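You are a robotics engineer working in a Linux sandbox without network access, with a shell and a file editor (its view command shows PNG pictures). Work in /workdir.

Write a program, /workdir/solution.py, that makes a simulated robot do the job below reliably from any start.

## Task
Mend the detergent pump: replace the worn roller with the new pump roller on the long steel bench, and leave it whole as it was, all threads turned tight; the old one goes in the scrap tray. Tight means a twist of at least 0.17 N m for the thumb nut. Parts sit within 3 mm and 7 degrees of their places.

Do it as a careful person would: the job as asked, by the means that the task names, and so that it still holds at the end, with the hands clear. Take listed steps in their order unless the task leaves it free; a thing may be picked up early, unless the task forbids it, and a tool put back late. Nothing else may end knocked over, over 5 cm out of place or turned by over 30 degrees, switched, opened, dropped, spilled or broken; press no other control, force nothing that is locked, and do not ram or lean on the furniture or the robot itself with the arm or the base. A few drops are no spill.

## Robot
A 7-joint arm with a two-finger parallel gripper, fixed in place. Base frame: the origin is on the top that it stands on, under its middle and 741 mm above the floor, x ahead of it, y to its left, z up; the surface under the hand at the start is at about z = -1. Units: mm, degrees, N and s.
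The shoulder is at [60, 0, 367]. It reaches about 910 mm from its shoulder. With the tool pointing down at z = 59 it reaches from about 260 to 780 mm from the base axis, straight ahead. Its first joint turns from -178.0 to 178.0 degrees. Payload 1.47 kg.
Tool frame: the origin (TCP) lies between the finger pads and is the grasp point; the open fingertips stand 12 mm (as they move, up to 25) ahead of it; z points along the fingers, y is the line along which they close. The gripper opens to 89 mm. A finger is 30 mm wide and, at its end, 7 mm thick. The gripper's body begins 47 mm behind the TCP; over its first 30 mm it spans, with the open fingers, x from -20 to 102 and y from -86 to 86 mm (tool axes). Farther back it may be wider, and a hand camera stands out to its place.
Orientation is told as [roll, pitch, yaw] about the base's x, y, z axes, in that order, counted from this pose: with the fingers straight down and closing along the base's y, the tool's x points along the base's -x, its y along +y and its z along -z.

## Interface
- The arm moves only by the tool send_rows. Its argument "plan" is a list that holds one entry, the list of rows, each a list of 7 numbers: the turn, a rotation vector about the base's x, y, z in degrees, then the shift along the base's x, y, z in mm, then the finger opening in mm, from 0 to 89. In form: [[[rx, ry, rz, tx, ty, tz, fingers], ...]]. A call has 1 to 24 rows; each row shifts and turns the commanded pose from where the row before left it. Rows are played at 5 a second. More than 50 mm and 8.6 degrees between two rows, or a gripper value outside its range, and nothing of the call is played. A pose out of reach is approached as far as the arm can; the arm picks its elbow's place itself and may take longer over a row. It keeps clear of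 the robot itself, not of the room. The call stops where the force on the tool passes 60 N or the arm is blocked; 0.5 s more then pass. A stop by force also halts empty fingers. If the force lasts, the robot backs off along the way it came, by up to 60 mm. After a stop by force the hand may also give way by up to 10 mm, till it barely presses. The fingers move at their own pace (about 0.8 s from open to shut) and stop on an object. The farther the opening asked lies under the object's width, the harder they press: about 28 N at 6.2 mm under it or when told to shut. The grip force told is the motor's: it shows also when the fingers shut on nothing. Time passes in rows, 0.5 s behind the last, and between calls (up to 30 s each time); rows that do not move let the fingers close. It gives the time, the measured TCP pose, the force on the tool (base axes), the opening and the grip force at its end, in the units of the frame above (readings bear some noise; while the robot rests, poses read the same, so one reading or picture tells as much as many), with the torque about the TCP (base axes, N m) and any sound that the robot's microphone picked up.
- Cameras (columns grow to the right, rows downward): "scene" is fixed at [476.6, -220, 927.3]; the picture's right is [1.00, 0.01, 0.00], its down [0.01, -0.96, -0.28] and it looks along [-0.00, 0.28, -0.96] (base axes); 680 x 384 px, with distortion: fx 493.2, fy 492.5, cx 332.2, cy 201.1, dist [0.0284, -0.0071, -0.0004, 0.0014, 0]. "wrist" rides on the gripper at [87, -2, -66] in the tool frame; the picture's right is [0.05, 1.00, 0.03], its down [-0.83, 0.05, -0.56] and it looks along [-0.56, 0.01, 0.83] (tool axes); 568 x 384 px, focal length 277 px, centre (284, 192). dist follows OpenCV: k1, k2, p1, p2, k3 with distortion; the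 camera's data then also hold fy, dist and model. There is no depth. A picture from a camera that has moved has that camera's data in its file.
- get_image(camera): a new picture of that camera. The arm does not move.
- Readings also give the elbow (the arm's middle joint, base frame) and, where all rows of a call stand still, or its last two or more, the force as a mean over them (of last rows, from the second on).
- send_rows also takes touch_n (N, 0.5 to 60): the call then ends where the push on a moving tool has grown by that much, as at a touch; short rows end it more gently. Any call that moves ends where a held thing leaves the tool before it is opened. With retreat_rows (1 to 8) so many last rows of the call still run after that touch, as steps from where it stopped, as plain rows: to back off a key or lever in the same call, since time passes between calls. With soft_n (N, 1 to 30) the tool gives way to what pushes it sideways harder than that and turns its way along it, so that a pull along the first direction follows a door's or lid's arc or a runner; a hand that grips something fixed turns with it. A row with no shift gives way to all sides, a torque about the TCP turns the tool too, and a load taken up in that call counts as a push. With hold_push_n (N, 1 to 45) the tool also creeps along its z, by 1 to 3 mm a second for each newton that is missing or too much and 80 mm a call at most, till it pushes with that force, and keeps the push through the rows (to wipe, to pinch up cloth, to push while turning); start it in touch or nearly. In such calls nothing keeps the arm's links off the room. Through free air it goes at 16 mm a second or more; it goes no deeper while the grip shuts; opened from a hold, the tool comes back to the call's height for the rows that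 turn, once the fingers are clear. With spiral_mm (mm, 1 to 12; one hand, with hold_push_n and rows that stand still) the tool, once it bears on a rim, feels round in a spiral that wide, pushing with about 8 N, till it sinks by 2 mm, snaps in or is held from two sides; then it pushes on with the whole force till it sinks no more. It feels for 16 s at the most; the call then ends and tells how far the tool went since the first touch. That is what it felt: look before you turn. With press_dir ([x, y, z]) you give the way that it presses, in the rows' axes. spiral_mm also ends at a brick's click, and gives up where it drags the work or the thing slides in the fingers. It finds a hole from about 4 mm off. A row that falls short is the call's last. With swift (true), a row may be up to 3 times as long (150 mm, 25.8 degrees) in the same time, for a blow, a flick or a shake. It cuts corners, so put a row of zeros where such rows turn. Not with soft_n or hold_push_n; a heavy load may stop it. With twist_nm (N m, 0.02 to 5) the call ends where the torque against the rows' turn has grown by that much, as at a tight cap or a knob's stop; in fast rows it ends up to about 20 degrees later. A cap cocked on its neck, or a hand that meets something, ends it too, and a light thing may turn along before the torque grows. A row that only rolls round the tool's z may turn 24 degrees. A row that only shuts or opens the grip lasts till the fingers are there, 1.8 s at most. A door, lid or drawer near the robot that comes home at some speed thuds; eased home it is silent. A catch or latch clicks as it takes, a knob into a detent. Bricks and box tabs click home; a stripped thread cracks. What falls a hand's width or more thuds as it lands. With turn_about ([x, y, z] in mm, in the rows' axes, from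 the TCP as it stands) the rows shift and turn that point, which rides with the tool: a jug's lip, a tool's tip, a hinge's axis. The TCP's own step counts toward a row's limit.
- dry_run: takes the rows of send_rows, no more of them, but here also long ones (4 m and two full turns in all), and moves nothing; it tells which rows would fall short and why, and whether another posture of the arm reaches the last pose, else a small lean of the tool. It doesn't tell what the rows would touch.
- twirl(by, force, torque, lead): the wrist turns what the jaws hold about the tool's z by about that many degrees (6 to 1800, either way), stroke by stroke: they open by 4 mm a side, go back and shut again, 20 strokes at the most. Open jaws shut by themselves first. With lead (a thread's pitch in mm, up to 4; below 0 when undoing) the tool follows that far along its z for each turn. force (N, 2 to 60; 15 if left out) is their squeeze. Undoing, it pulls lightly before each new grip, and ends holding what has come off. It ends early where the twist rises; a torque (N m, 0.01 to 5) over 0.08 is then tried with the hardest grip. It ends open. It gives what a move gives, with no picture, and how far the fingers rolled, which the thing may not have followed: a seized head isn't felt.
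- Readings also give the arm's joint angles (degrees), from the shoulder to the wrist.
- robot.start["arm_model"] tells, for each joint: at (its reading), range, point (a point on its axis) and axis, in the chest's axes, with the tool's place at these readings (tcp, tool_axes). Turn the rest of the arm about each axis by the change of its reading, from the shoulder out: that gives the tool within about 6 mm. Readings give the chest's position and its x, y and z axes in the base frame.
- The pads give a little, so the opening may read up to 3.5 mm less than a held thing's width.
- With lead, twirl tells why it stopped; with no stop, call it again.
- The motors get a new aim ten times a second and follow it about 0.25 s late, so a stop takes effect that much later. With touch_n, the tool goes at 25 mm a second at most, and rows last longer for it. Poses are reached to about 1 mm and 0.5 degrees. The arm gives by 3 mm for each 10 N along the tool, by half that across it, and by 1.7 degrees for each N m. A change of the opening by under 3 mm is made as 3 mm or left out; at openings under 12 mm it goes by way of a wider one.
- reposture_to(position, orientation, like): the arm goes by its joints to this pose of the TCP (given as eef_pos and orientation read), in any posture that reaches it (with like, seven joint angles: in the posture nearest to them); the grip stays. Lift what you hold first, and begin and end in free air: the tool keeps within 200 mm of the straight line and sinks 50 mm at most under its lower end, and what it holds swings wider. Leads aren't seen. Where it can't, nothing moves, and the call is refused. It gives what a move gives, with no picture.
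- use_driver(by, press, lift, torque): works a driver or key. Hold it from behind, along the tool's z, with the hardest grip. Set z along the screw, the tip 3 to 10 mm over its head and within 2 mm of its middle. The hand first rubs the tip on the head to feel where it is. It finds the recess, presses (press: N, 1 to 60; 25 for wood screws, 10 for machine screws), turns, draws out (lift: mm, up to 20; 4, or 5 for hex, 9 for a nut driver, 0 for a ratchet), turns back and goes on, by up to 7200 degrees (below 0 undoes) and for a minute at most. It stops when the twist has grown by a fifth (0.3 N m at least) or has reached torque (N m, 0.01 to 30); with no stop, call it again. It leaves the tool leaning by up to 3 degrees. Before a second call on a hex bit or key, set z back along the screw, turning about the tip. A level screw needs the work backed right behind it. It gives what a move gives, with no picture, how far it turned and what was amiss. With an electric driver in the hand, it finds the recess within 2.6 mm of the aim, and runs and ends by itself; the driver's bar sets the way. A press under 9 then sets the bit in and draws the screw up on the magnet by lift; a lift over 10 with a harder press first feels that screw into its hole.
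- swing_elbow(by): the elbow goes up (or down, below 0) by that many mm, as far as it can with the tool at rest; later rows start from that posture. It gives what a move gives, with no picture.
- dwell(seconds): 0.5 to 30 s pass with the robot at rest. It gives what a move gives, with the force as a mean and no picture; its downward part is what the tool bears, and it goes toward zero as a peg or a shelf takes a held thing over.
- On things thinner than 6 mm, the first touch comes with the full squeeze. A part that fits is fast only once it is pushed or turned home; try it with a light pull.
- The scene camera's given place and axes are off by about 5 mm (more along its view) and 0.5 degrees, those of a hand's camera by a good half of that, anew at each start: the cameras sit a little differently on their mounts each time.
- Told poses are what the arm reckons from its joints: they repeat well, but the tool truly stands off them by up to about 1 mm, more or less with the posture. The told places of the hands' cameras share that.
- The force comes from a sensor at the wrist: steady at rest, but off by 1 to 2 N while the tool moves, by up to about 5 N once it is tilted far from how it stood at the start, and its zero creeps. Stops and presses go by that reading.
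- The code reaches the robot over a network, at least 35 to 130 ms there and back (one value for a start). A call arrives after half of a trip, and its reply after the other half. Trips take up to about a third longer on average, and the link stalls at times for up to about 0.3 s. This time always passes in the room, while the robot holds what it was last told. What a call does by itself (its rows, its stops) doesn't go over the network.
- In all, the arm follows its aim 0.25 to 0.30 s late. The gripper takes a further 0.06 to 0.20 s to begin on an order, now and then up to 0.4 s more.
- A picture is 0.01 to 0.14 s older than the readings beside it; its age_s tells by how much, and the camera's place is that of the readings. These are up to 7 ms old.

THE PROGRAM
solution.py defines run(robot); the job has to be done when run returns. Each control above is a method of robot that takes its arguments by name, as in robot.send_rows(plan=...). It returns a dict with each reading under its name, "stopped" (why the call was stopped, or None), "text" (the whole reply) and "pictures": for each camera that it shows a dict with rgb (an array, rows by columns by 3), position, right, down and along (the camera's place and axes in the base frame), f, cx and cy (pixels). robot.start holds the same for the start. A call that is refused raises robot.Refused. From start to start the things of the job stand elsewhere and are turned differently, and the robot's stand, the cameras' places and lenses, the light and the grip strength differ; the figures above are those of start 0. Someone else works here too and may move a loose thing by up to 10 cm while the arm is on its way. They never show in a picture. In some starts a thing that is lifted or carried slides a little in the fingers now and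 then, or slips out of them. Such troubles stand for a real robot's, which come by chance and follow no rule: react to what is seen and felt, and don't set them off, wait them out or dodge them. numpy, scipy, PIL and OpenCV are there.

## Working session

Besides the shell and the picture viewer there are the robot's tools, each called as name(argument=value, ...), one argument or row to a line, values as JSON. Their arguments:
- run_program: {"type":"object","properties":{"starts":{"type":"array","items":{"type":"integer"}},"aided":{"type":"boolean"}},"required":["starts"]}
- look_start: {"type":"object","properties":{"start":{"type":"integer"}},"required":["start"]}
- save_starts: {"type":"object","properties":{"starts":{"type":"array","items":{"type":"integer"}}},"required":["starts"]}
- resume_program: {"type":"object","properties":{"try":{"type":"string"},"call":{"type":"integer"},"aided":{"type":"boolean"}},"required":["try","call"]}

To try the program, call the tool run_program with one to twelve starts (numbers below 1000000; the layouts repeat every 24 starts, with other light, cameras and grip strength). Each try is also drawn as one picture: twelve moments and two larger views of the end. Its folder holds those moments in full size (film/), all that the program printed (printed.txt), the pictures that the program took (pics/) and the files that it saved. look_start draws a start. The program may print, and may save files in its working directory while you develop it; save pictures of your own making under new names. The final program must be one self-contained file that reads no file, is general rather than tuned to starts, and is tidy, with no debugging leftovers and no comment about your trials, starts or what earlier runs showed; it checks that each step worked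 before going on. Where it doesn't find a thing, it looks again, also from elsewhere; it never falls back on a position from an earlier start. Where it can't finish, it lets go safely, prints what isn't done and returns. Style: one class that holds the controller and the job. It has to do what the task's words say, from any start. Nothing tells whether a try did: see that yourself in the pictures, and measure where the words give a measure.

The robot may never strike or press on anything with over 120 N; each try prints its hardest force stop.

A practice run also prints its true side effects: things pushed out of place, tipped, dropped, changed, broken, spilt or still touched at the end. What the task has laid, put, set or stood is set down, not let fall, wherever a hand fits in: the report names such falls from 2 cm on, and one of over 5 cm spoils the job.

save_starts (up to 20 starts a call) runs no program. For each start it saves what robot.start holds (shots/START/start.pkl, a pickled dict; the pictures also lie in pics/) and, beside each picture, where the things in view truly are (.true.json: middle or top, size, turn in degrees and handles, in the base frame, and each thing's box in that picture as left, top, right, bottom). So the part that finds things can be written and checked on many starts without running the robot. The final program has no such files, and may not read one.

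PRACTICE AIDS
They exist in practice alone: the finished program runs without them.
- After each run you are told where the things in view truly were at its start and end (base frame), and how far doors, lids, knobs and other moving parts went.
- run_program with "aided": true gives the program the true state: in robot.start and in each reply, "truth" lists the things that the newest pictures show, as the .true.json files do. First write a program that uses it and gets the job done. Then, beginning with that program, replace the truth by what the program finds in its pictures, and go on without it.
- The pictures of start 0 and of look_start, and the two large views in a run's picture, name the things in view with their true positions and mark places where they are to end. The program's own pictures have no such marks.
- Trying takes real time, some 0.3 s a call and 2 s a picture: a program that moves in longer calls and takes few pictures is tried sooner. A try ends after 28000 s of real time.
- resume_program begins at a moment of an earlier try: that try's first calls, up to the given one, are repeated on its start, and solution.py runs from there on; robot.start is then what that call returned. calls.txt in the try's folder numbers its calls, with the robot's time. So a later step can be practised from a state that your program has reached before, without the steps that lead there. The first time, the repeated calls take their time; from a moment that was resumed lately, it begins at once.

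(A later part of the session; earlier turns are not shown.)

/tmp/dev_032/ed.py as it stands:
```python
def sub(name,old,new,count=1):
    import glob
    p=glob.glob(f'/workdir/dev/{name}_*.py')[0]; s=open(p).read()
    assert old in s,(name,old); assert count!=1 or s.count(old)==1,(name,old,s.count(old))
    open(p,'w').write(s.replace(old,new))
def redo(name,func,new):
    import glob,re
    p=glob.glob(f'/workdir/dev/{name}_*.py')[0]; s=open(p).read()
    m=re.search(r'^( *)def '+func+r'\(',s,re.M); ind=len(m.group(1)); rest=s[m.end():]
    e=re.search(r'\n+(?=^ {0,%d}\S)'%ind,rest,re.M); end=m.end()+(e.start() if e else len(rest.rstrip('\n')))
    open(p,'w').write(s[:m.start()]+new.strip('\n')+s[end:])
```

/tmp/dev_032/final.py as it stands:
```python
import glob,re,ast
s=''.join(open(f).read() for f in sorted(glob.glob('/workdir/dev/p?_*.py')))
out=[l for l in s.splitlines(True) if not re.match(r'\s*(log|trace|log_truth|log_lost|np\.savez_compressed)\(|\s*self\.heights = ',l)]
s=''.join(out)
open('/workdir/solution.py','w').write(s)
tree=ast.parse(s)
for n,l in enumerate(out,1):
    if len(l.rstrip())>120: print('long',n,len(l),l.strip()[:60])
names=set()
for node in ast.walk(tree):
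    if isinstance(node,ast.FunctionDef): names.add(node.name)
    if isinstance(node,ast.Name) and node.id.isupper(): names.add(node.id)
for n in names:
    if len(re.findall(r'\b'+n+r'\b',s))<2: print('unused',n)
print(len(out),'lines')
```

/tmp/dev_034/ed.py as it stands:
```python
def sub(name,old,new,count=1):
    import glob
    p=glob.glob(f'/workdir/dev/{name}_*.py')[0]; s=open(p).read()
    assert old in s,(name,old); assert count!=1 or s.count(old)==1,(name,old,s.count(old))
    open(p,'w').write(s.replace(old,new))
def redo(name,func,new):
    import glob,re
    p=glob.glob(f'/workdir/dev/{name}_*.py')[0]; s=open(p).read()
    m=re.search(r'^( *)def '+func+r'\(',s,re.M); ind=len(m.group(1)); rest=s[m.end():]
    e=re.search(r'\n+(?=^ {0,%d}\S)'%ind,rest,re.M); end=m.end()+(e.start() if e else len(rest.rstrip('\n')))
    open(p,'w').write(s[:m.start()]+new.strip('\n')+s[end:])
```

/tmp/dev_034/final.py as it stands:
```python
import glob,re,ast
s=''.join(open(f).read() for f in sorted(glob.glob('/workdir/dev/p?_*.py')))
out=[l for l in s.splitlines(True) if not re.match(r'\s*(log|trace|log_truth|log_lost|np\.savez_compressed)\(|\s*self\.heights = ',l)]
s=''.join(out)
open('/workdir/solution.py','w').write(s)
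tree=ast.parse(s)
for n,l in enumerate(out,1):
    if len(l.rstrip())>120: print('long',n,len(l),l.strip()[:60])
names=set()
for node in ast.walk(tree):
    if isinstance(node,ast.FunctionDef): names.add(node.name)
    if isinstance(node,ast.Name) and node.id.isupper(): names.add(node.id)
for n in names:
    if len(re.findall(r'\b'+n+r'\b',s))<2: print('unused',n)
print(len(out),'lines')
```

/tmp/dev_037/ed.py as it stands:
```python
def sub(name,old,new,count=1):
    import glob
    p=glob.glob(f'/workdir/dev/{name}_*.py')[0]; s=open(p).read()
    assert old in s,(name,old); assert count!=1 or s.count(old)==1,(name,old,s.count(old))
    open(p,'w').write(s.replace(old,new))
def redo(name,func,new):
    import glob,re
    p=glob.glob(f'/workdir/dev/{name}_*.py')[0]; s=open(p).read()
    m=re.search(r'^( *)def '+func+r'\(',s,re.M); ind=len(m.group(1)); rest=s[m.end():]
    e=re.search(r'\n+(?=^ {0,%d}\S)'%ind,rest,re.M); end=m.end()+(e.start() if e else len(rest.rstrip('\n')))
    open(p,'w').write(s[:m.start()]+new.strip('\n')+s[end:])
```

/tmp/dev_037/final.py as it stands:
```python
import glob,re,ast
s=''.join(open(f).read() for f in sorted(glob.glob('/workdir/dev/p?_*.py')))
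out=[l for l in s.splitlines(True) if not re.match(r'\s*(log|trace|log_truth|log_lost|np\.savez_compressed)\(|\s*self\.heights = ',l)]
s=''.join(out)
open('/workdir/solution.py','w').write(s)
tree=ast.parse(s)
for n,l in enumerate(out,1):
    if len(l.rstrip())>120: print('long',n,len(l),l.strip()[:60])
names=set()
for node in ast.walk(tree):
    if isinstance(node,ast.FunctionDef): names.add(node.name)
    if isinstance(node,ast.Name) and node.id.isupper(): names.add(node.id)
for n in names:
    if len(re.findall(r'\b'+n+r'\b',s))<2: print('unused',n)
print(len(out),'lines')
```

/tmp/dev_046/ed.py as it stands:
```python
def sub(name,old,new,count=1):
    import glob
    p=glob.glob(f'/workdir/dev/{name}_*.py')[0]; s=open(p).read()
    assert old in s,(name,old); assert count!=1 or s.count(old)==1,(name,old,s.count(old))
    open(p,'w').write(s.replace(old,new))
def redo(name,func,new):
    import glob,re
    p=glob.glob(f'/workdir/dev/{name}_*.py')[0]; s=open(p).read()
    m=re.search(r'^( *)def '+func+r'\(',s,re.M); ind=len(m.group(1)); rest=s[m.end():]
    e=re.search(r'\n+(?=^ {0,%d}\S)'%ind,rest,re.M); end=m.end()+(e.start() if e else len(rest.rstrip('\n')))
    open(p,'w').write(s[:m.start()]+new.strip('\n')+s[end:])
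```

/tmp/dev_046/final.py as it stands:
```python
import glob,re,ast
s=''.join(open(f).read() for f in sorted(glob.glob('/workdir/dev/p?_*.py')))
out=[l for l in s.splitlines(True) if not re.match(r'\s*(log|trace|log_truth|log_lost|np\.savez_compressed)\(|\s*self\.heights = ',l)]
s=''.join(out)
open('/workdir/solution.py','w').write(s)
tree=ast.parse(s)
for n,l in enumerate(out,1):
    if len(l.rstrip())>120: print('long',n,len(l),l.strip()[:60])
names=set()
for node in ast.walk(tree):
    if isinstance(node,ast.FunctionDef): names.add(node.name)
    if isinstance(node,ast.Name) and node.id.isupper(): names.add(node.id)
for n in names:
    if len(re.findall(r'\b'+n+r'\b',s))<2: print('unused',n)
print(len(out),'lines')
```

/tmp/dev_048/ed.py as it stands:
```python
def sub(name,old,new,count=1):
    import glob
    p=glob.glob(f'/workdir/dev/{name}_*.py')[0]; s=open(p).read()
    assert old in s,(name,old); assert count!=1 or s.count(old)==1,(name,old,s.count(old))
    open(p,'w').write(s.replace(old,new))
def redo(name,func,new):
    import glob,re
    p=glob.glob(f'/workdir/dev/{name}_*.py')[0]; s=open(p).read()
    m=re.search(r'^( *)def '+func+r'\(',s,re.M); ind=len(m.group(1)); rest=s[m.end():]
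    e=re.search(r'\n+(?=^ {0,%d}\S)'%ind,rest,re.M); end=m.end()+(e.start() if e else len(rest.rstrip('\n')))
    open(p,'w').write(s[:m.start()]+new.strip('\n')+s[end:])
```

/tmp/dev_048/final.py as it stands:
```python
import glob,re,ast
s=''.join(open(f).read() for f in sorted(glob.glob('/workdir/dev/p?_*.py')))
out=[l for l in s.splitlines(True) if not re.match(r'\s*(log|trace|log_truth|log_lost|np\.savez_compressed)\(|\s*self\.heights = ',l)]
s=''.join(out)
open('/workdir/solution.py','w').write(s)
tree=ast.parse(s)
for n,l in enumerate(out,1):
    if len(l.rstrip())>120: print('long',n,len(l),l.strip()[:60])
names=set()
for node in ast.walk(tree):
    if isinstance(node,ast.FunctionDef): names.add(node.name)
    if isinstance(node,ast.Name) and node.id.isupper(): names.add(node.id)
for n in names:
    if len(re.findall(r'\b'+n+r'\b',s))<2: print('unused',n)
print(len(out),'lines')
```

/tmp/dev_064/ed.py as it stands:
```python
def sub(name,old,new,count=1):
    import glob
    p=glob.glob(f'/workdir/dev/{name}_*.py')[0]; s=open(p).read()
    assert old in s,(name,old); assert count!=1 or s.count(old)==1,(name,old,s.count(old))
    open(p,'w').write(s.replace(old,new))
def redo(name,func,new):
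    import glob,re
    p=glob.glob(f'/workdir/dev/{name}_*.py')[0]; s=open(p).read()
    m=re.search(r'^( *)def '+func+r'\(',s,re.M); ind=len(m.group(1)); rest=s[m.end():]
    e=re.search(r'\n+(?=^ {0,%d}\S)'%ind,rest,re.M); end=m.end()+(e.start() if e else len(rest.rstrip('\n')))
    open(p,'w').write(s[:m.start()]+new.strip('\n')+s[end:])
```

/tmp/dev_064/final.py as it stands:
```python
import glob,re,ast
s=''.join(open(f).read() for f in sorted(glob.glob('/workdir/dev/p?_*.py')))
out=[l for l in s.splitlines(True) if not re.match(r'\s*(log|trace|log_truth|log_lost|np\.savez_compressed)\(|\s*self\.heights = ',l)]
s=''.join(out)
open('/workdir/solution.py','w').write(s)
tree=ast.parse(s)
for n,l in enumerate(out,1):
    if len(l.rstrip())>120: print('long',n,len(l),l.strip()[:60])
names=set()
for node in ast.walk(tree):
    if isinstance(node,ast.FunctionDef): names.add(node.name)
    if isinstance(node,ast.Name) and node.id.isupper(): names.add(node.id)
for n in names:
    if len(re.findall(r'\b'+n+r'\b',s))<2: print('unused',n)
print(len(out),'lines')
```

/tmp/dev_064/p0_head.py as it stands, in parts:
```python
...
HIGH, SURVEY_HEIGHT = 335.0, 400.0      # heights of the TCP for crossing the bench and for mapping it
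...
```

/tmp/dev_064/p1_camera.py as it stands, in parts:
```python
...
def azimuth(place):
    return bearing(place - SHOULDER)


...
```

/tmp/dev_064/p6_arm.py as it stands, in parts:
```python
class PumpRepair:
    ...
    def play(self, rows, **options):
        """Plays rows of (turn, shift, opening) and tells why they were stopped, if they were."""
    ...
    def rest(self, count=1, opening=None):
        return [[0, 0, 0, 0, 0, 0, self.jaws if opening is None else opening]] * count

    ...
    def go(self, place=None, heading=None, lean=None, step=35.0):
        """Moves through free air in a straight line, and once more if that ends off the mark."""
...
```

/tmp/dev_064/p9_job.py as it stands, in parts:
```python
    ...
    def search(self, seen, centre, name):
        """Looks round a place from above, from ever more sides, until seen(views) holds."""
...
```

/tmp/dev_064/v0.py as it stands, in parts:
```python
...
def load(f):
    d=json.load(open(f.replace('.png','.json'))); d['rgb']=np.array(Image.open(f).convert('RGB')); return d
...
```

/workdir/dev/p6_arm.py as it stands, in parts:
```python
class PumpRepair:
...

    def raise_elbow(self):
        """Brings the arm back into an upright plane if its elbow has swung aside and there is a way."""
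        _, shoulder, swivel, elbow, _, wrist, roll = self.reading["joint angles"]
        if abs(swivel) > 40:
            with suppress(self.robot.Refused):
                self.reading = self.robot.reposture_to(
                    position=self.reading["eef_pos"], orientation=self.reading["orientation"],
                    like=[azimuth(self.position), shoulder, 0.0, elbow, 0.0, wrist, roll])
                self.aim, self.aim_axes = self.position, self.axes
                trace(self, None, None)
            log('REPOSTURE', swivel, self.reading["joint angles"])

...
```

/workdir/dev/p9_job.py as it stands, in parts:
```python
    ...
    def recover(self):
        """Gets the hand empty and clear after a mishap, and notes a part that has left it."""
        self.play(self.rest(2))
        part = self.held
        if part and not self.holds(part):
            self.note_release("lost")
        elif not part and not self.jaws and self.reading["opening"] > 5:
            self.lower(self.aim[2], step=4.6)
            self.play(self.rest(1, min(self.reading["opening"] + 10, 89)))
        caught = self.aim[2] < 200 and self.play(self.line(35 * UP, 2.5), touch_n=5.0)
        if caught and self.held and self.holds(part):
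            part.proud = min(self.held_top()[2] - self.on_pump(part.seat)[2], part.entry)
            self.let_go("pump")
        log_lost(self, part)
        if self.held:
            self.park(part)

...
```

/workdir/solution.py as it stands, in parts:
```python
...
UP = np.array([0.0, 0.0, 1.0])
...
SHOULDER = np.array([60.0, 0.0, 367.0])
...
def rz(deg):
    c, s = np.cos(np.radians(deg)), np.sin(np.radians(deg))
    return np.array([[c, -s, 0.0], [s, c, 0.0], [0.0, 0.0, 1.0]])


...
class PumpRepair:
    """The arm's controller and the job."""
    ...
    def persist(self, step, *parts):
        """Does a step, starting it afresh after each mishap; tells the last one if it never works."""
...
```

```bash
cd /workdir && python3 - <<'E'
import pickle,glob,re,numpy as np,json
for f in sorted(glob.glob('shots/*/start.pkl')):
    s=int(f.split('/')[1]); d=pickle.load(open(f,'rb')); p=d['eef_pos']; az=np.degrees(np.arctan2(p[1],p[0]-60))
    if abs(az)>90: print(s,s%24,p,round(az),d['orientation'],d['joint angles'],np.round(d['pictures']['scene']['position']))
for r in sorted(glob.glob('runs/*')):
    m=re.search(r'start(\d+)',r)
    if m and int(m[1])%24==9:
        try: print(r,len(open(r+'/calls.txt').readlines()),json.load(open(r+'/pics/000_wrist.json'))['position'],open(r+'/printed.txt').read()[:50])
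        except Exception as e: print(r,'-')
E
for r in runs/*; do s=${r##*start}; case $s in *[!0-9]*) continue;; esac; if [ $((s%24)) = 9 ] && [ -f $r/trace.txt ]; then echo $r; head -4 $r/trace.txt | cut -c1-260; fi; done | tail -15
python3 - <<'E'
from PIL import Image
d='/workdir/runs/064_start144009/'
import glob
a=Image.open(d+'pics/000_scene.png');b=Image.open(d+'pics/010_scene.png');c=Image.open(sorted(glob.glob(d+'film/*'))[0])
W=Image.new('RGB',(1360,384+c.size[1]));W.paste(a,(0,0));W.paste(b,(680,0));W.paste(c,(0,384));W.paste(Image.open(d+'pics/000_wrist.png'),(700,384));W.save('/workdir/dev/a.png')
E
```

```text
11 11 [-50.0, 459.9, 257.4] 103 [0.0, 0.0, 0.0] [97.2, 5.3, 6.4, 122.7, -0.8, 52.0, -76.0] [781. 311. 776.]
144009 9 [-268.5, 461.6, 280.2] 125 [0.0, 0.0, 0.0] [99.2, 23.5, 30.9, 97.6, -13.3, 62.6, -45.8] [658. 821. 770.]
15 15 [-34.4, 487.0, 342.7] 101 [0.0, 0.0, 0.0] [95.4, 4.5, 5.8, 109.1, -0.5, 66.5, -78.7] [784. 486. 816.]
2 2 [-62.9, -511.5, 319.5] -104 [0.0, 0.0, 0.0] [-99.9, 11.1, -4.0, 104.5, 0.8, 64.4, 75.9] [ -66. -352.  901.]
26 2 [17.7, -445.0, 350.8] -95 [-0.1, 0.0, 0.2] [-97.2, -5.2, 1.7, 118.8, 0.2, 66.3, 84.3] [  11. -516.  938.]
27 3 [-98.9, 430.9, 356.3] 110 [0.0, 0.0, 0.0] [103.4, -3.0, 6.7, 115.5, 0.4, 67.5, -70.1] [469. 433. 940.]
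28 4 [-185.6, 305.5, 350.3] 129 [-0.1, 0.0, 0.0] [136.7, -15.8, -7.3, 129.2, -2.1, 66.6, -49.4] [307. 309. 960.]
33 9 [-204.2, 485.3, 315.8] 119 [0.0, 0.0, 0.0] [102.8, 17.0, 18.1, 98.1, -5.7, 65.8, -57.6] [360. 339. 942.]
37 13 [26.1, 472.6, 282.9] 94 [-0.1, -0.1, 0.1] [87.9, 3.6, 6.3, 120.3, -0.5, 56.3, -85.6] [289. 170. 890.]
4 4 [32.4, 446.0, 256.9] 94 [0.0, 0.0, -0.1] [85.6, 0.7, 7.9, 128.3, -0.1, 50.9, -86.3] [418. 404. 883.]
48004 4 [-282.3, 452.9, 359.4] 127 [0.1, -0.1, -0.1] [92.5, 23.3, 43.3, 87.8, -16.4, 75.4, -42.3] [320. 257. 960.]
5 5 [-112.8, -349.3, 334.2] -116 [0.0, 0.0, 0.1] [-122.4, -15.6, 5.6, 131.8, 1.7, 63.7, 62.2] [ -16. -416.  974.]
6 6 [24.1, -517.0, 349.0] -94 [0.0, 0.0, 0.0] [-89.9, 8.5, -4.4, 102.9, 0.7, 68.6, 85.5] [  26. -545.  919.]
96003 3 [-14.7, 368.9, 270.4] 101 [0.0, 0.0, 0.0] [95.0, -13.8, 6.3, 141.2, 1.9, 52.6, -80.1] [319. 321. 954.]
96004 4 [33.6, 356.9, 361.6] 94 [-0.1, 0.0, -0.1] [87.2, -23.0, 6.1, 133.6, 2.5, 69.4, -88.0] [354. 463. 904.]
96021 21 [-69.0, 379.4, 295.0] 109 [0.0, 0.0, 0.0] [102.7, -11.0, 5.8, 134.2, 1.3, 56.8, -72.3] [275. 139. 927.]
96022 22 [-90.9, -473.1, 287.4] -108 [0.0, 0.0, 0.0] [-104.6, 7.3, -3.2, 114.8, 0.5, 57.8, 71.9] [ -18. -471.  943.]
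96034 10 [-67.9, 370.2, 328.4] 109 [0.0, 0.0, 0.1] [103.0, -14.9, 5.7, 132.2, 1.7, 62.6, -72.4] [745. 703. 714.]
96035 11 [49.6, 396.3, 332.9] 92 [0.0, 0.0, 0.0] [85.1, -14.2, 5.9, 130.7, 1.7, 63.4, -89.9] [199.  87. 880.]
96051 3 [10.4, 448.2, 301.5] 96 [-0.1, 0.0, 0.0] [89.4, -1.9, 6.8, 123.5, 0.3, 58.5, -84.0] [418. 510. 935.]
96058 10 [-40.2, 495.5, 283.2] 101 [0.0, 0.0, 0.0] [95.6, 9.2, 6.1, 113.1, -1.2, 57.7, -77.8] [348. 320. 916.]
96059 11 [-79.2, 422.8, 272.9] 108 [0.0, 0.0, 0.0] [102.6, -1.0, 5.6, 127.4, 0.1, 53.5, -71.8] [336. 129. 945.]
96061 13 [-44.0, 518.0, 275.6] 101 [0.0, 0.0, 0.0] [96.1, 13.9, 5.7, 108.3, -1.7, 57.9, -77.5] [713. 644. 736.]
96067 19 [-72.0, 482.2, 303.9] 105 [0.0, 0.0, 0.1] [99.4, 7.0, 6.1, 112.4, -0.8, 60.6, -74.2] [454. 202. 983.]
96069 21 [57.8, 365.3, 348.2] 90 [0.0, 0.0, 0.0] [83.3, -21.1, 6.2, 134.2, 2.4, 66.8, -91.8] [469. 424. 929.]
96070 22 [-135.9, -479.6, 277.0] -112 [0.0, 0.0, 0.0] [-107.9, 11.9, -4.6, 110.7, 1.1, 57.4, 66.9] [-157. -490.  926.]
96075 3 [-32.3, 390.5, 288.0] 103 [0.0, 0.0, 0.0] [96.8, -10.4, 6.3, 134.8, 1.4, 55.6, -77.8] [431. 470. 951.]
96077 5 [-40.9, -446.3, 261.0] -103 [-0.1, 0.0, 0.2] [-102.2, 2.2, -0.5, 125.9, 0.0, 51.9, 77.1] [  13. -473.  909.]
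96086 14 [45.9, 409.4, 281.9] 92 [0.0, 0.0, 0.0] [86.2, -8.3, 5.6, 133.8, 1.0, 54.5, -88.8] [467. 242. 911.]
96105 9 [49.5, 462.0, 337.3] 91 [0.0, 0.0, 0.0] [85.4, -1.7, 5.9, 117.2, 0.2, 64.5, -88.8] [ 555.  581. 1226.]
96117 21 [-48.2, 442.2, 331.9] 104 [0.0, 0.0, 0.1] [97.5, -2.8, 6.2, 119.3, 0.3, 63.5, -76.5] [438. 366. 946.]
runs/007_start9 44 [278.1, 301.9, 370.1] 
runs/008_start33 3 [-294.5, 488.0, 382.1] Traceback (most recent call last):
  File "<frozen
runs/009_start33 8 [-294.5, 488.0, 382.1] start None [-204.2, 485.3, 315.8] [102.8, 17.0, 18
runs/010_start33 60 [-294.5, 488.0, 382.1] 
runs/012_start9 438 [278.1, 301.9, 370.1] Traceback (most recent call last):
  File "<frozen
runs/015_start9 -
runs/019_start9 536 [278.1, 301.9, 370.1] 
runs/025_start9 224 [278.1, 301.9, 370.1] Traceback (most recent call last):
  File "<frozen
runs/027_start57 525 [1.1, 357.2, 387.7] 
runs/029_start81 531 [-90.2, 523.0, 434.1] 
runs/032_start81 336 [-90.2, 523.0, 434.1] Traceback (most recent call last):
  File "<frozen
runs/033_start81 112 [-90.2, 523.0, 434.1] Traceback (most recent call last):
  File "<frozen
runs/034_start57 368 [1.1, 357.2, 387.7] 
runs/034_start81 892 [-90.2, 523.0, 434.1] 
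runs/037_start48009 525 [193.5, 416.0, 378.9] 
runs/047_start72009 555 [-19.7, 365.5, 442.2] 
runs/058_start120009 532 [-229.9, 343.9, 421.2] 
runs/064_start144009 19 [-358.8, 460.0, 348.2] Stopped, as the arm was blocked. Not done: find th
runs/033_start81
1 pic [4.2, 521.9, 367.3] [0.0, 0.0, 0.1] 88.8
2 t5 n12 [-95.4, 115.8, 123.1, -32.3] 89  > [120.2, 644.5, 335.3] e [0.2, -0.5, 0.3] o [0.0, -0.1, -95.5] F [-0.3, 0.2, 0.4] T 0.0 g 88.8 j [90, 38, -9, 62, 6, 80, -3] 
3 t6 n1 [0.0, 0.0, 0.0, 0.0] 89  > [120.2, 644.3, 335.0] e [0.2, -0.7, 0.0] o [0.0, -0.1, -95.4] F [0.0, -0.1, 0.2] T -0.01 g 88.8 j [90, 38, -9, 63, 6, 80, -3] 
4 pic [120.2, 644.3, 335.0] [0.0, -0.1, -95.4] 88.8
runs/034_start57
1 pic [91.5, 361.9, 320.5] [0.0, 0.0, 0.0] 88.8
2 t3 n1 [0.0, 0.0, 0.0, 14.5] 89  > [91.5, 361.6, 334.9] e [0.0, -0.3, -0.1] o [0.0, 0.0, 0.0] F [-0.2, -0.1, 0.0] T -0.01 g 88.8 j [78, -21, 6, 136, 2, 64, -97] 
3 t6 n13 [-96.2, 38.5, 283.1, 0.0] 89  > [129.7, 645.3, 335.5] e [-0.3, 0.3, 0.5] o [-0.2, 0.1, -96.4] F [-0.5, 0.2, 0.2] T -0.01 g 88.8 j [80, 38, 6, 62, -4, 80, 2] 
4 t7 n1 [0.0, 0.0, 0.0, 0.0] 89  > [129.5, 644.9, 335.1] e [-0.5, -0.1, 0.1] o [-0.2, 0.1, -96.2] F [0.1, 0.1, 0.2] T 0.01 g 88.8 j [80, 38, 6, 62, -4, 80, 2] 
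runs/034_start81
1 pic [4.2, 521.9, 367.3] [0.0, 0.0, 0.1] 88.8
2 t5 n12 [-95.4, 115.8, 123.1, -32.3] 89  > [120.3, 644.6, 335.6] e [0.3, -0.4, 0.6] o [0.0, -0.1, -95.2] F [-0.3, 0.5, 0.4] T -0.01 g 88.8 j [90, 38, -9, 62, 6, 80, -3] 
3 t6 n1 [0.0, 0.0, 0.0, 0.0] 89  > [120.2, 644.6, 334.5] e [0.2, -0.4, -0.5] o [0.0, -0.1, -95.2] F [0.4, -0.1, 0.2] T -0.01 g 88.8 j [90, 38, -9, 62, 6, 80, -3] 
4 pic [120.2, 644.6, 334.5] [0.0, -0.1, -95.2] 88.8
```

View /workdir/dev/a.png

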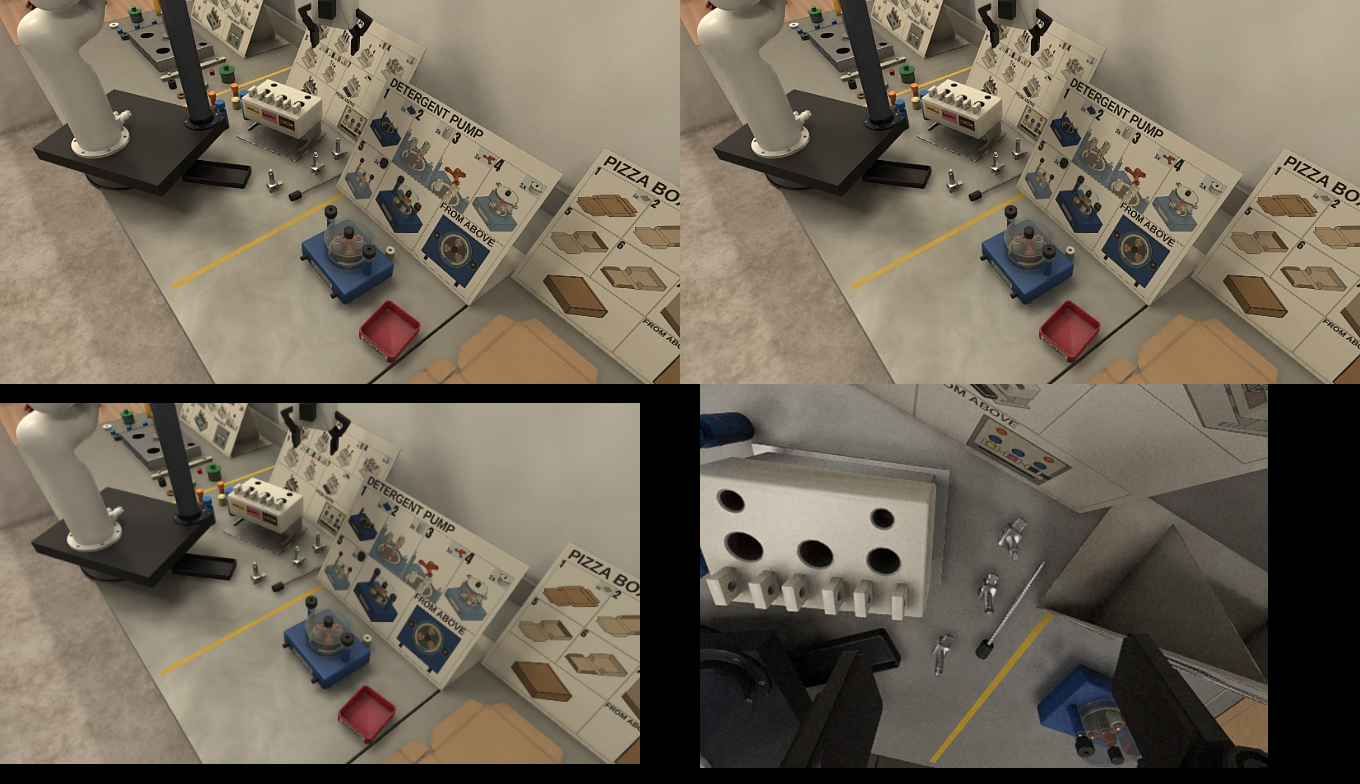

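```bash
cd /workdir && cp /tmp/solution_064.py solution.py && cat >> solution.py <<'E'


def run(robot):
    def show(tag, r):
        print(tag, r['stopped'], r['eef_pos'], r['joint angles'], r['elbow'], r['wrist_force'])
    show('start', robot.start)
    print(robot.dry_run(plan=[[[0, 0, 0, 0, 0, 27, 89]] * 2])['text'][:400])
    r = robot.send_rows(plan=[[[0, 0, 0, 0, 0, 27, 89]] * 2])
    show('up', r)
    print(r['text'][:300])
    p = np.array(r['eef_pos'])
    d = (SHOULDER + rz(-10) @ (p - SHOULDER) - p + 55 * UP) / 4
    show('side+up', robot.send_rows(plan=[[[0, 0, 0, *d, 89]] * 4]))
E
```

```text
(no output)
```

run_program(
  starts=[144009],
  aided=true,
)

```text
start 144009: the program ran to its end; ended at 2 s after 3 calls; force stops 0; side effects: none; picture: runs/066_start144009/film.png
truly, at the start (base frame, mm): pump roller middle [112.0, 618.0, 58.0], turned 56.0 degrees; pump roller middle [61.0, 716.0, 11.0], turned 156.0 degrees; pump roller middle [93.0, 655.0, 58.0], turned 56.0 degrees; roller retainer middle [108.0, 645.0, 79.0], turned 56.0 degrees; pump cover middle [113.0, 642.0, 78.0], turned 56.0 degrees; thumb nut middle [79.0, 590.0, 105.0], turned 56.0 degrees; thumb nut middle [147.0, 693.0, 107.0], turned 169.0 degrees; worn roller middle [135.0, 652.0, 58.0], turned 57.0 degrees; scrap tray top [234.0, 766.0, 3.0], turned 69.0 degrees; leaflet middle [-421.0, 450.0, 131.0], turned 59.0 degrees; ice cream tap middle [-234.0, 319.0, 68.0], turned 79.0 degrees; draw lever middle [-213.0, 500.0, 31.0], turned 54.0 degrees; draw lever middle [-139.0, 468.0, 31.0], turned 68.0 degrees; pivot pin middle [-90.0, 495.0, 5.0], turned -31.0 degrees; draw lever middle [-40.0, 396.0, 31.0], turned 55.0 degrees; leaflet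 middle [-69.0, 763.0, 131.0], turned 59.0 degrees
truly, at the end (base frame, mm): pump roller middle [112.0, 618.0, 58.0], turned 56.0 degrees; pump roller middle [61.0, 716.0, 11.0], turned 156.0 degrees; pump roller middle [93.0, 655.0, 58.0], turned 56.0 degrees; roller retainer middle [108.0, 645.0, 79.0], turned 56.0 degrees; pump cover middle [113.0, 642.0, 78.0], turned 56.0 degrees; thumb nut middle [79.0, 590.0, 105.0], turned 56.0 degrees; thumb nut middle [147.0, 693.0, 107.0], turned 169.0 degrees; worn roller middle [135.0, 652.0, 58.0], turned 57.0 degrees; scrap tray top [234.0, 766.0, 3.0], turned 69.0 degrees; draw lever middle [-213.0, 500.0, 31.0], turned 54.0 degrees; draw lever middle [-139.0, 468.0, 31.0], turned 68.0 degrees; ice cream tap middle [-234.0, 319.0, 68.0], turned 79.0 degrees; leaflet middle [-421.0, 450.0, 131.0], turned 59.0 degrees; pivot pin middle [-90.0, 495.0, 5.0], turned -31.0 degrees; draw lever middle [-40.0, 396.0, 31.0], turned 55.0 degrees; leaflet middle [-69.0, 763.0, 131.0], turned 59.0 degrees
start None [-268.5, 461.6, 280.2] [99.2, 23.5, 30.9, 97.6, -13.3, 62.6, -45.8] [7.8, 152.0, 618.3] [0.0, -0.1, 0.0]
every row is in reach
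up stopped in row 1: the arm was blocked (arm near the robot's body); the commanded pose is now the measured one [-268.6, 461.8, 280.4] [99.1, 23.5, 31.0, 97.6, -13.4, 62.5, -45.8] [7.8, 152.0, 618.3] [-0.1, 0.0, 0.2]
time: 0.8
eef_pos: [-268.6, 461.8, 280.4]
orientation: [0.1, 0.0, 0.0]
wrist_force: [-0.1, 0.0, 0.2]
ft_torque: [0.02, -0.01, 0.01]
opening: 88.7
grip_force: 0.1
joint angles: [99.1, 23.5, 31.0, 97.6, -13.4, 62.5, -45.8]
elbow: [7.8, 152.0, 618.3]
joints allow a turn about the tool's z of: [0.0, -15
side+up None [-183.7, 511.0, 335.5] [90.5, 20.6, 30.0, 91.8, -10.7, 70.3, -57.5] [33.1, 146.0, 625.2] [-0.4, 0.1, 0.2]
```

```bash
cd /workdir && cp /tmp/solution_064.py solution.py; cat runs/009_start33/printed.txt | cut -c1-250 | head; python3 - <<'E'
import pickle,glob,numpy as np
A=[]
for f in glob.glob('shots/*/start.pkl'):
    p=pickle.load(open(f,'rb'))['eef_pos']; A.append((np.degrees(np.arctan2(p[1],p[0]-60)),p[2],np.hypot(p[0]-60,p[1])))
A=np.array(A); print(len(A),A.min(0),A.max(0),(A[:,0]>110).sum())
E
```

```text
start None [-204.2, 485.3, 315.8] [102.8, 17.0, 18.1, 98.1, -5.7, 65.8, -57.6] [15.1, 126.9, 632.8]
every row is in reach
rise None [-203.8, 485.0, 334.4] [102.5, 16.3, 18.4, 96.0, -5.5, 68.6, -57.8] [16.0, 123.1, 634.0]
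roll stopped in row 2: the arm was blocked (arm near the robot's body); the commanded pose is now the measured one [-203.9, 485.2, 334.7] [102.0, 16.3, 19.0, 95.9, -5.7, 68.6, -57.4] [16.0, 123.9, 634.0]
roll slow stopped in row 3: the arm was blocked (arm near the robot's body); the commanded pose is now the measured one [-204.1, 485.0, 334.3] [102.5, 16.3, 18.5, 95.9, -5.5, 68.6, -46.4] [16.1, 122.9, 634.0]
line None [-104.9, 535.0, 333.9] [93.6, 17.7, 15.8, 93.8, -5.0, 69.2, -58.4] [37.0, 136.1, 630.9]
roll None [-104.4, 535.3, 334.6] [97.1, 17.4, 11.6, 93.8, -3.6, 69.2, -11.9] [33.0, 135.2, 631.0]
line None [95.3, 635.1, 334.0] [84.2, 34.6, 3.9, 67.7, -2.1, 77.9, -33.9] [78.0, 208.8, 578.0]
roll None [95.5, 635.4, 334.0] [88.4, 34.5, -2.6, 68.0, 1.7, 77.5, 11.3] [68.0, 209.0, 579.0]
161 [-116.32177242  256.9         310.24925463] [128.79677547 367.1        567.70388408] 5
```

```bash
cd /workdir && python3 - <<'E'
exec(open('/workdir/dev/ed.py').read())
sub('p6','''    def raise_elbow(self):''','''    def leave_post(self):
        """Goes up with a swing to the front if the arm has stopped near the post behind its base."""
        swing = azimuth(self.aim)
        if "robot's body" in str(self.reading["stopped"]) and abs(swing) > 90 and self.aim[2] > 200:
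            ahead = SHOULDER + rz(-8 * np.sign(swing)) @ (self.aim - SHOULDER)
            self.go([*ahead[:2], max(ahead[2], HIGH)], step=25.0)

    def raise_elbow(self):''')
sub('p9','''        self.play(self.rest(2))
        part = self.held
''','''        self.leave_post()
        self.play(self.rest(2))
        part = self.held
''')
E
```

```text
(no output)
```

save_starts(
  starts=[240009,240033,240057,240081,240105,240129,240153,240177,240201,240225,240004,240028,240052,240076,240100,240124,240148,240172,240196,240220],
)

```text
shots/240009: start.pkl, pics/000_scene.true.json, pics/000_wrist.true.json
shots/240033: start.pkl, pics/000_scene.true.json, pics/000_wrist.true.json
shots/240057: start.pkl, pics/000_scene.true.json, pics/000_wrist.true.json
shots/240081: start.pkl, pics/000_scene.true.json, pics/000_wrist.true.json
shots/240105: start.pkl, pics/000_scene.true.json, pics/000_wrist.true.json
shots/240129: start.pkl, pics/000_scene.true.json, pics/000_wrist.true.json
shots/240153: start.pkl, pics/000_scene.true.json, pics/000_wrist.true.json
shots/240177: start.pkl, pics/000_scene.true.json, pics/000_wrist.true.json
shots/240201: start.pkl, pics/000_scene.true.json, pics/000_wrist.true.json
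shots/240225: start.pkl, pics/000_scene.true.json, pics/000_wrist.true.json
shots/240004: start.pkl, pics/000_scene.true.json, pics/000_wrist.true.json
shots/240028: start.pkl, pics/000_scene.true.json, pics/000_wrist.true.json
shots/240052: start.pkl, pics/000_scene.true.json, pics/000_wrist.true.json
shots/240076: start.pkl, pics/000_scene.true.json, pics/000_wrist.true.json
shots/240100: start.pkl, pics/000_scene.true.json, pics/000_wrist.true.json
shots/240124: start.pkl, pics/000_scene.true.json, pics/000_wrist.true.json
shots/240148: start.pkl, pics/000_scene.true.json, pics/000_wrist.true.json
shots/240172: start.pkl, pics/000_scene.true.json, pics/000_wrist.true.json
shots/240196: start.pkl, pics/000_scene.true.json, pics/000_wrist.true.json
shots/240220: start.pkl, pics/000_scene.true.json, pics/000_wrist.true.json
```

save_starts(
  starts=[240005,240029,240053,240077,240101,240022,240046,240070,240094,240118,240002,240026,240050,240074,240098,240006,240030,240054,240078,240102],
)

```text
shots/240005: start.pkl, pics/000_scene.true.json, pics/000_wrist.true.json
shots/240029: start.pkl, pics/000_scene.true.json, pics/000_wrist.true.json
shots/240053: start.pkl, pics/000_scene.true.json, pics/000_wrist.true.json
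shots/240077: start.pkl, pics/000_scene.true.json, pics/000_wrist.true.json
shots/240101: start.pkl, pics/000_scene.true.json, pics/000_wrist.true.json
shots/240022: start.pkl, pics/000_scene.true.json, pics/000_wrist.true.json
shots/240046: start.pkl, pics/000_scene.true.json, pics/000_wrist.true.json
shots/240070: start.pkl, pics/000_scene.true.json, pics/000_wrist.true.json
shots/240094: start.pkl, pics/000_scene.true.json, pics/000_wrist.true.json
shots/240118: start.pkl, pics/000_scene.true.json, pics/000_wrist.true.json
shots/240002: start.pkl, pics/000_scene.true.json, pics/000_wrist.true.json
shots/240026: start.pkl, pics/000_scene.true.json, pics/000_wrist.true.json
shots/240050: start.pkl, pics/000_scene.true.json, pics/000_wrist.true.json
shots/240074: start.pkl, pics/000_scene.true.json, pics/000_wrist.true.json
shots/240098: start.pkl, pics/000_scene.true.json, pics/000_wrist.true.json
shots/240006: start.pkl, pics/000_scene.true.json, pics/000_wrist.true.json
shots/240030: start.pkl, pics/000_scene.true.json, pics/000_wrist.true.json
shots/240054: start.pkl, pics/000_scene.true.json, pics/000_wrist.true.json
shots/240078: start.pkl, pics/000_scene.true.json, pics/000_wrist.true.json
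shots/240102: start.pkl, pics/000_scene.true.json, pics/000_wrist.true.json
```

```bash
cd /workdir && python3 - <<'E'
import pickle,glob,re,numpy as np,json
for f in sorted(glob.glob('shots/240???/start.pkl')):
    s=int(f.split('/')[1]); d=pickle.load(open(f,'rb')); p=d['eef_pos']; az=np.degrees(np.arctan2(p[1],p[0]-60))
    if abs(az)>110: print(s,s%24,p,round(az),d['joint angles'])
E
```

```text
240009 9 [-180.0, 441.4, 298.0] 119 [88.5, 9.0, 31.7, 112.4, -5.5, 60.0, -57.5]
240022 22 [-160.6, -502.7, 303.6] -114 [-108.7, 16.3, -5.6, 100.3, 1.7, 63.6, 65.1]
240100 4 [-143.7, 373.5, 307.5] 119 [143.8, -7.8, -24.4, 128.1, -3.7, 59.0, -58.4]
240105 9 [-282.7, 452.9, 279.5] 127 [97.4, 24.8, 35.3, 97.1, -15.8, 63.1, -42.5]
```

```bash
cd /workdir && python3 dev/final.py; cp solution.py /tmp/solution_068.py; rm -rf /tmp/dev_068; cp -r dev /tmp/dev_068; md5sum solution.py; cat >> solution.py <<'E'


def run(robot):
    job = PumpRepair(robot)
    count, recover = [], job.recover
    job.recover = lambda: (count.append(job.reading['stopped']), recover())
    print('RESULT', job.persist(job.find_pump), job.origin, len(count), job.reading['joint angles'])
E
```

```text
unused __init__
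1770 lines
5a89753f9f076eee34cf6c2a993dedd7  solution.py
```

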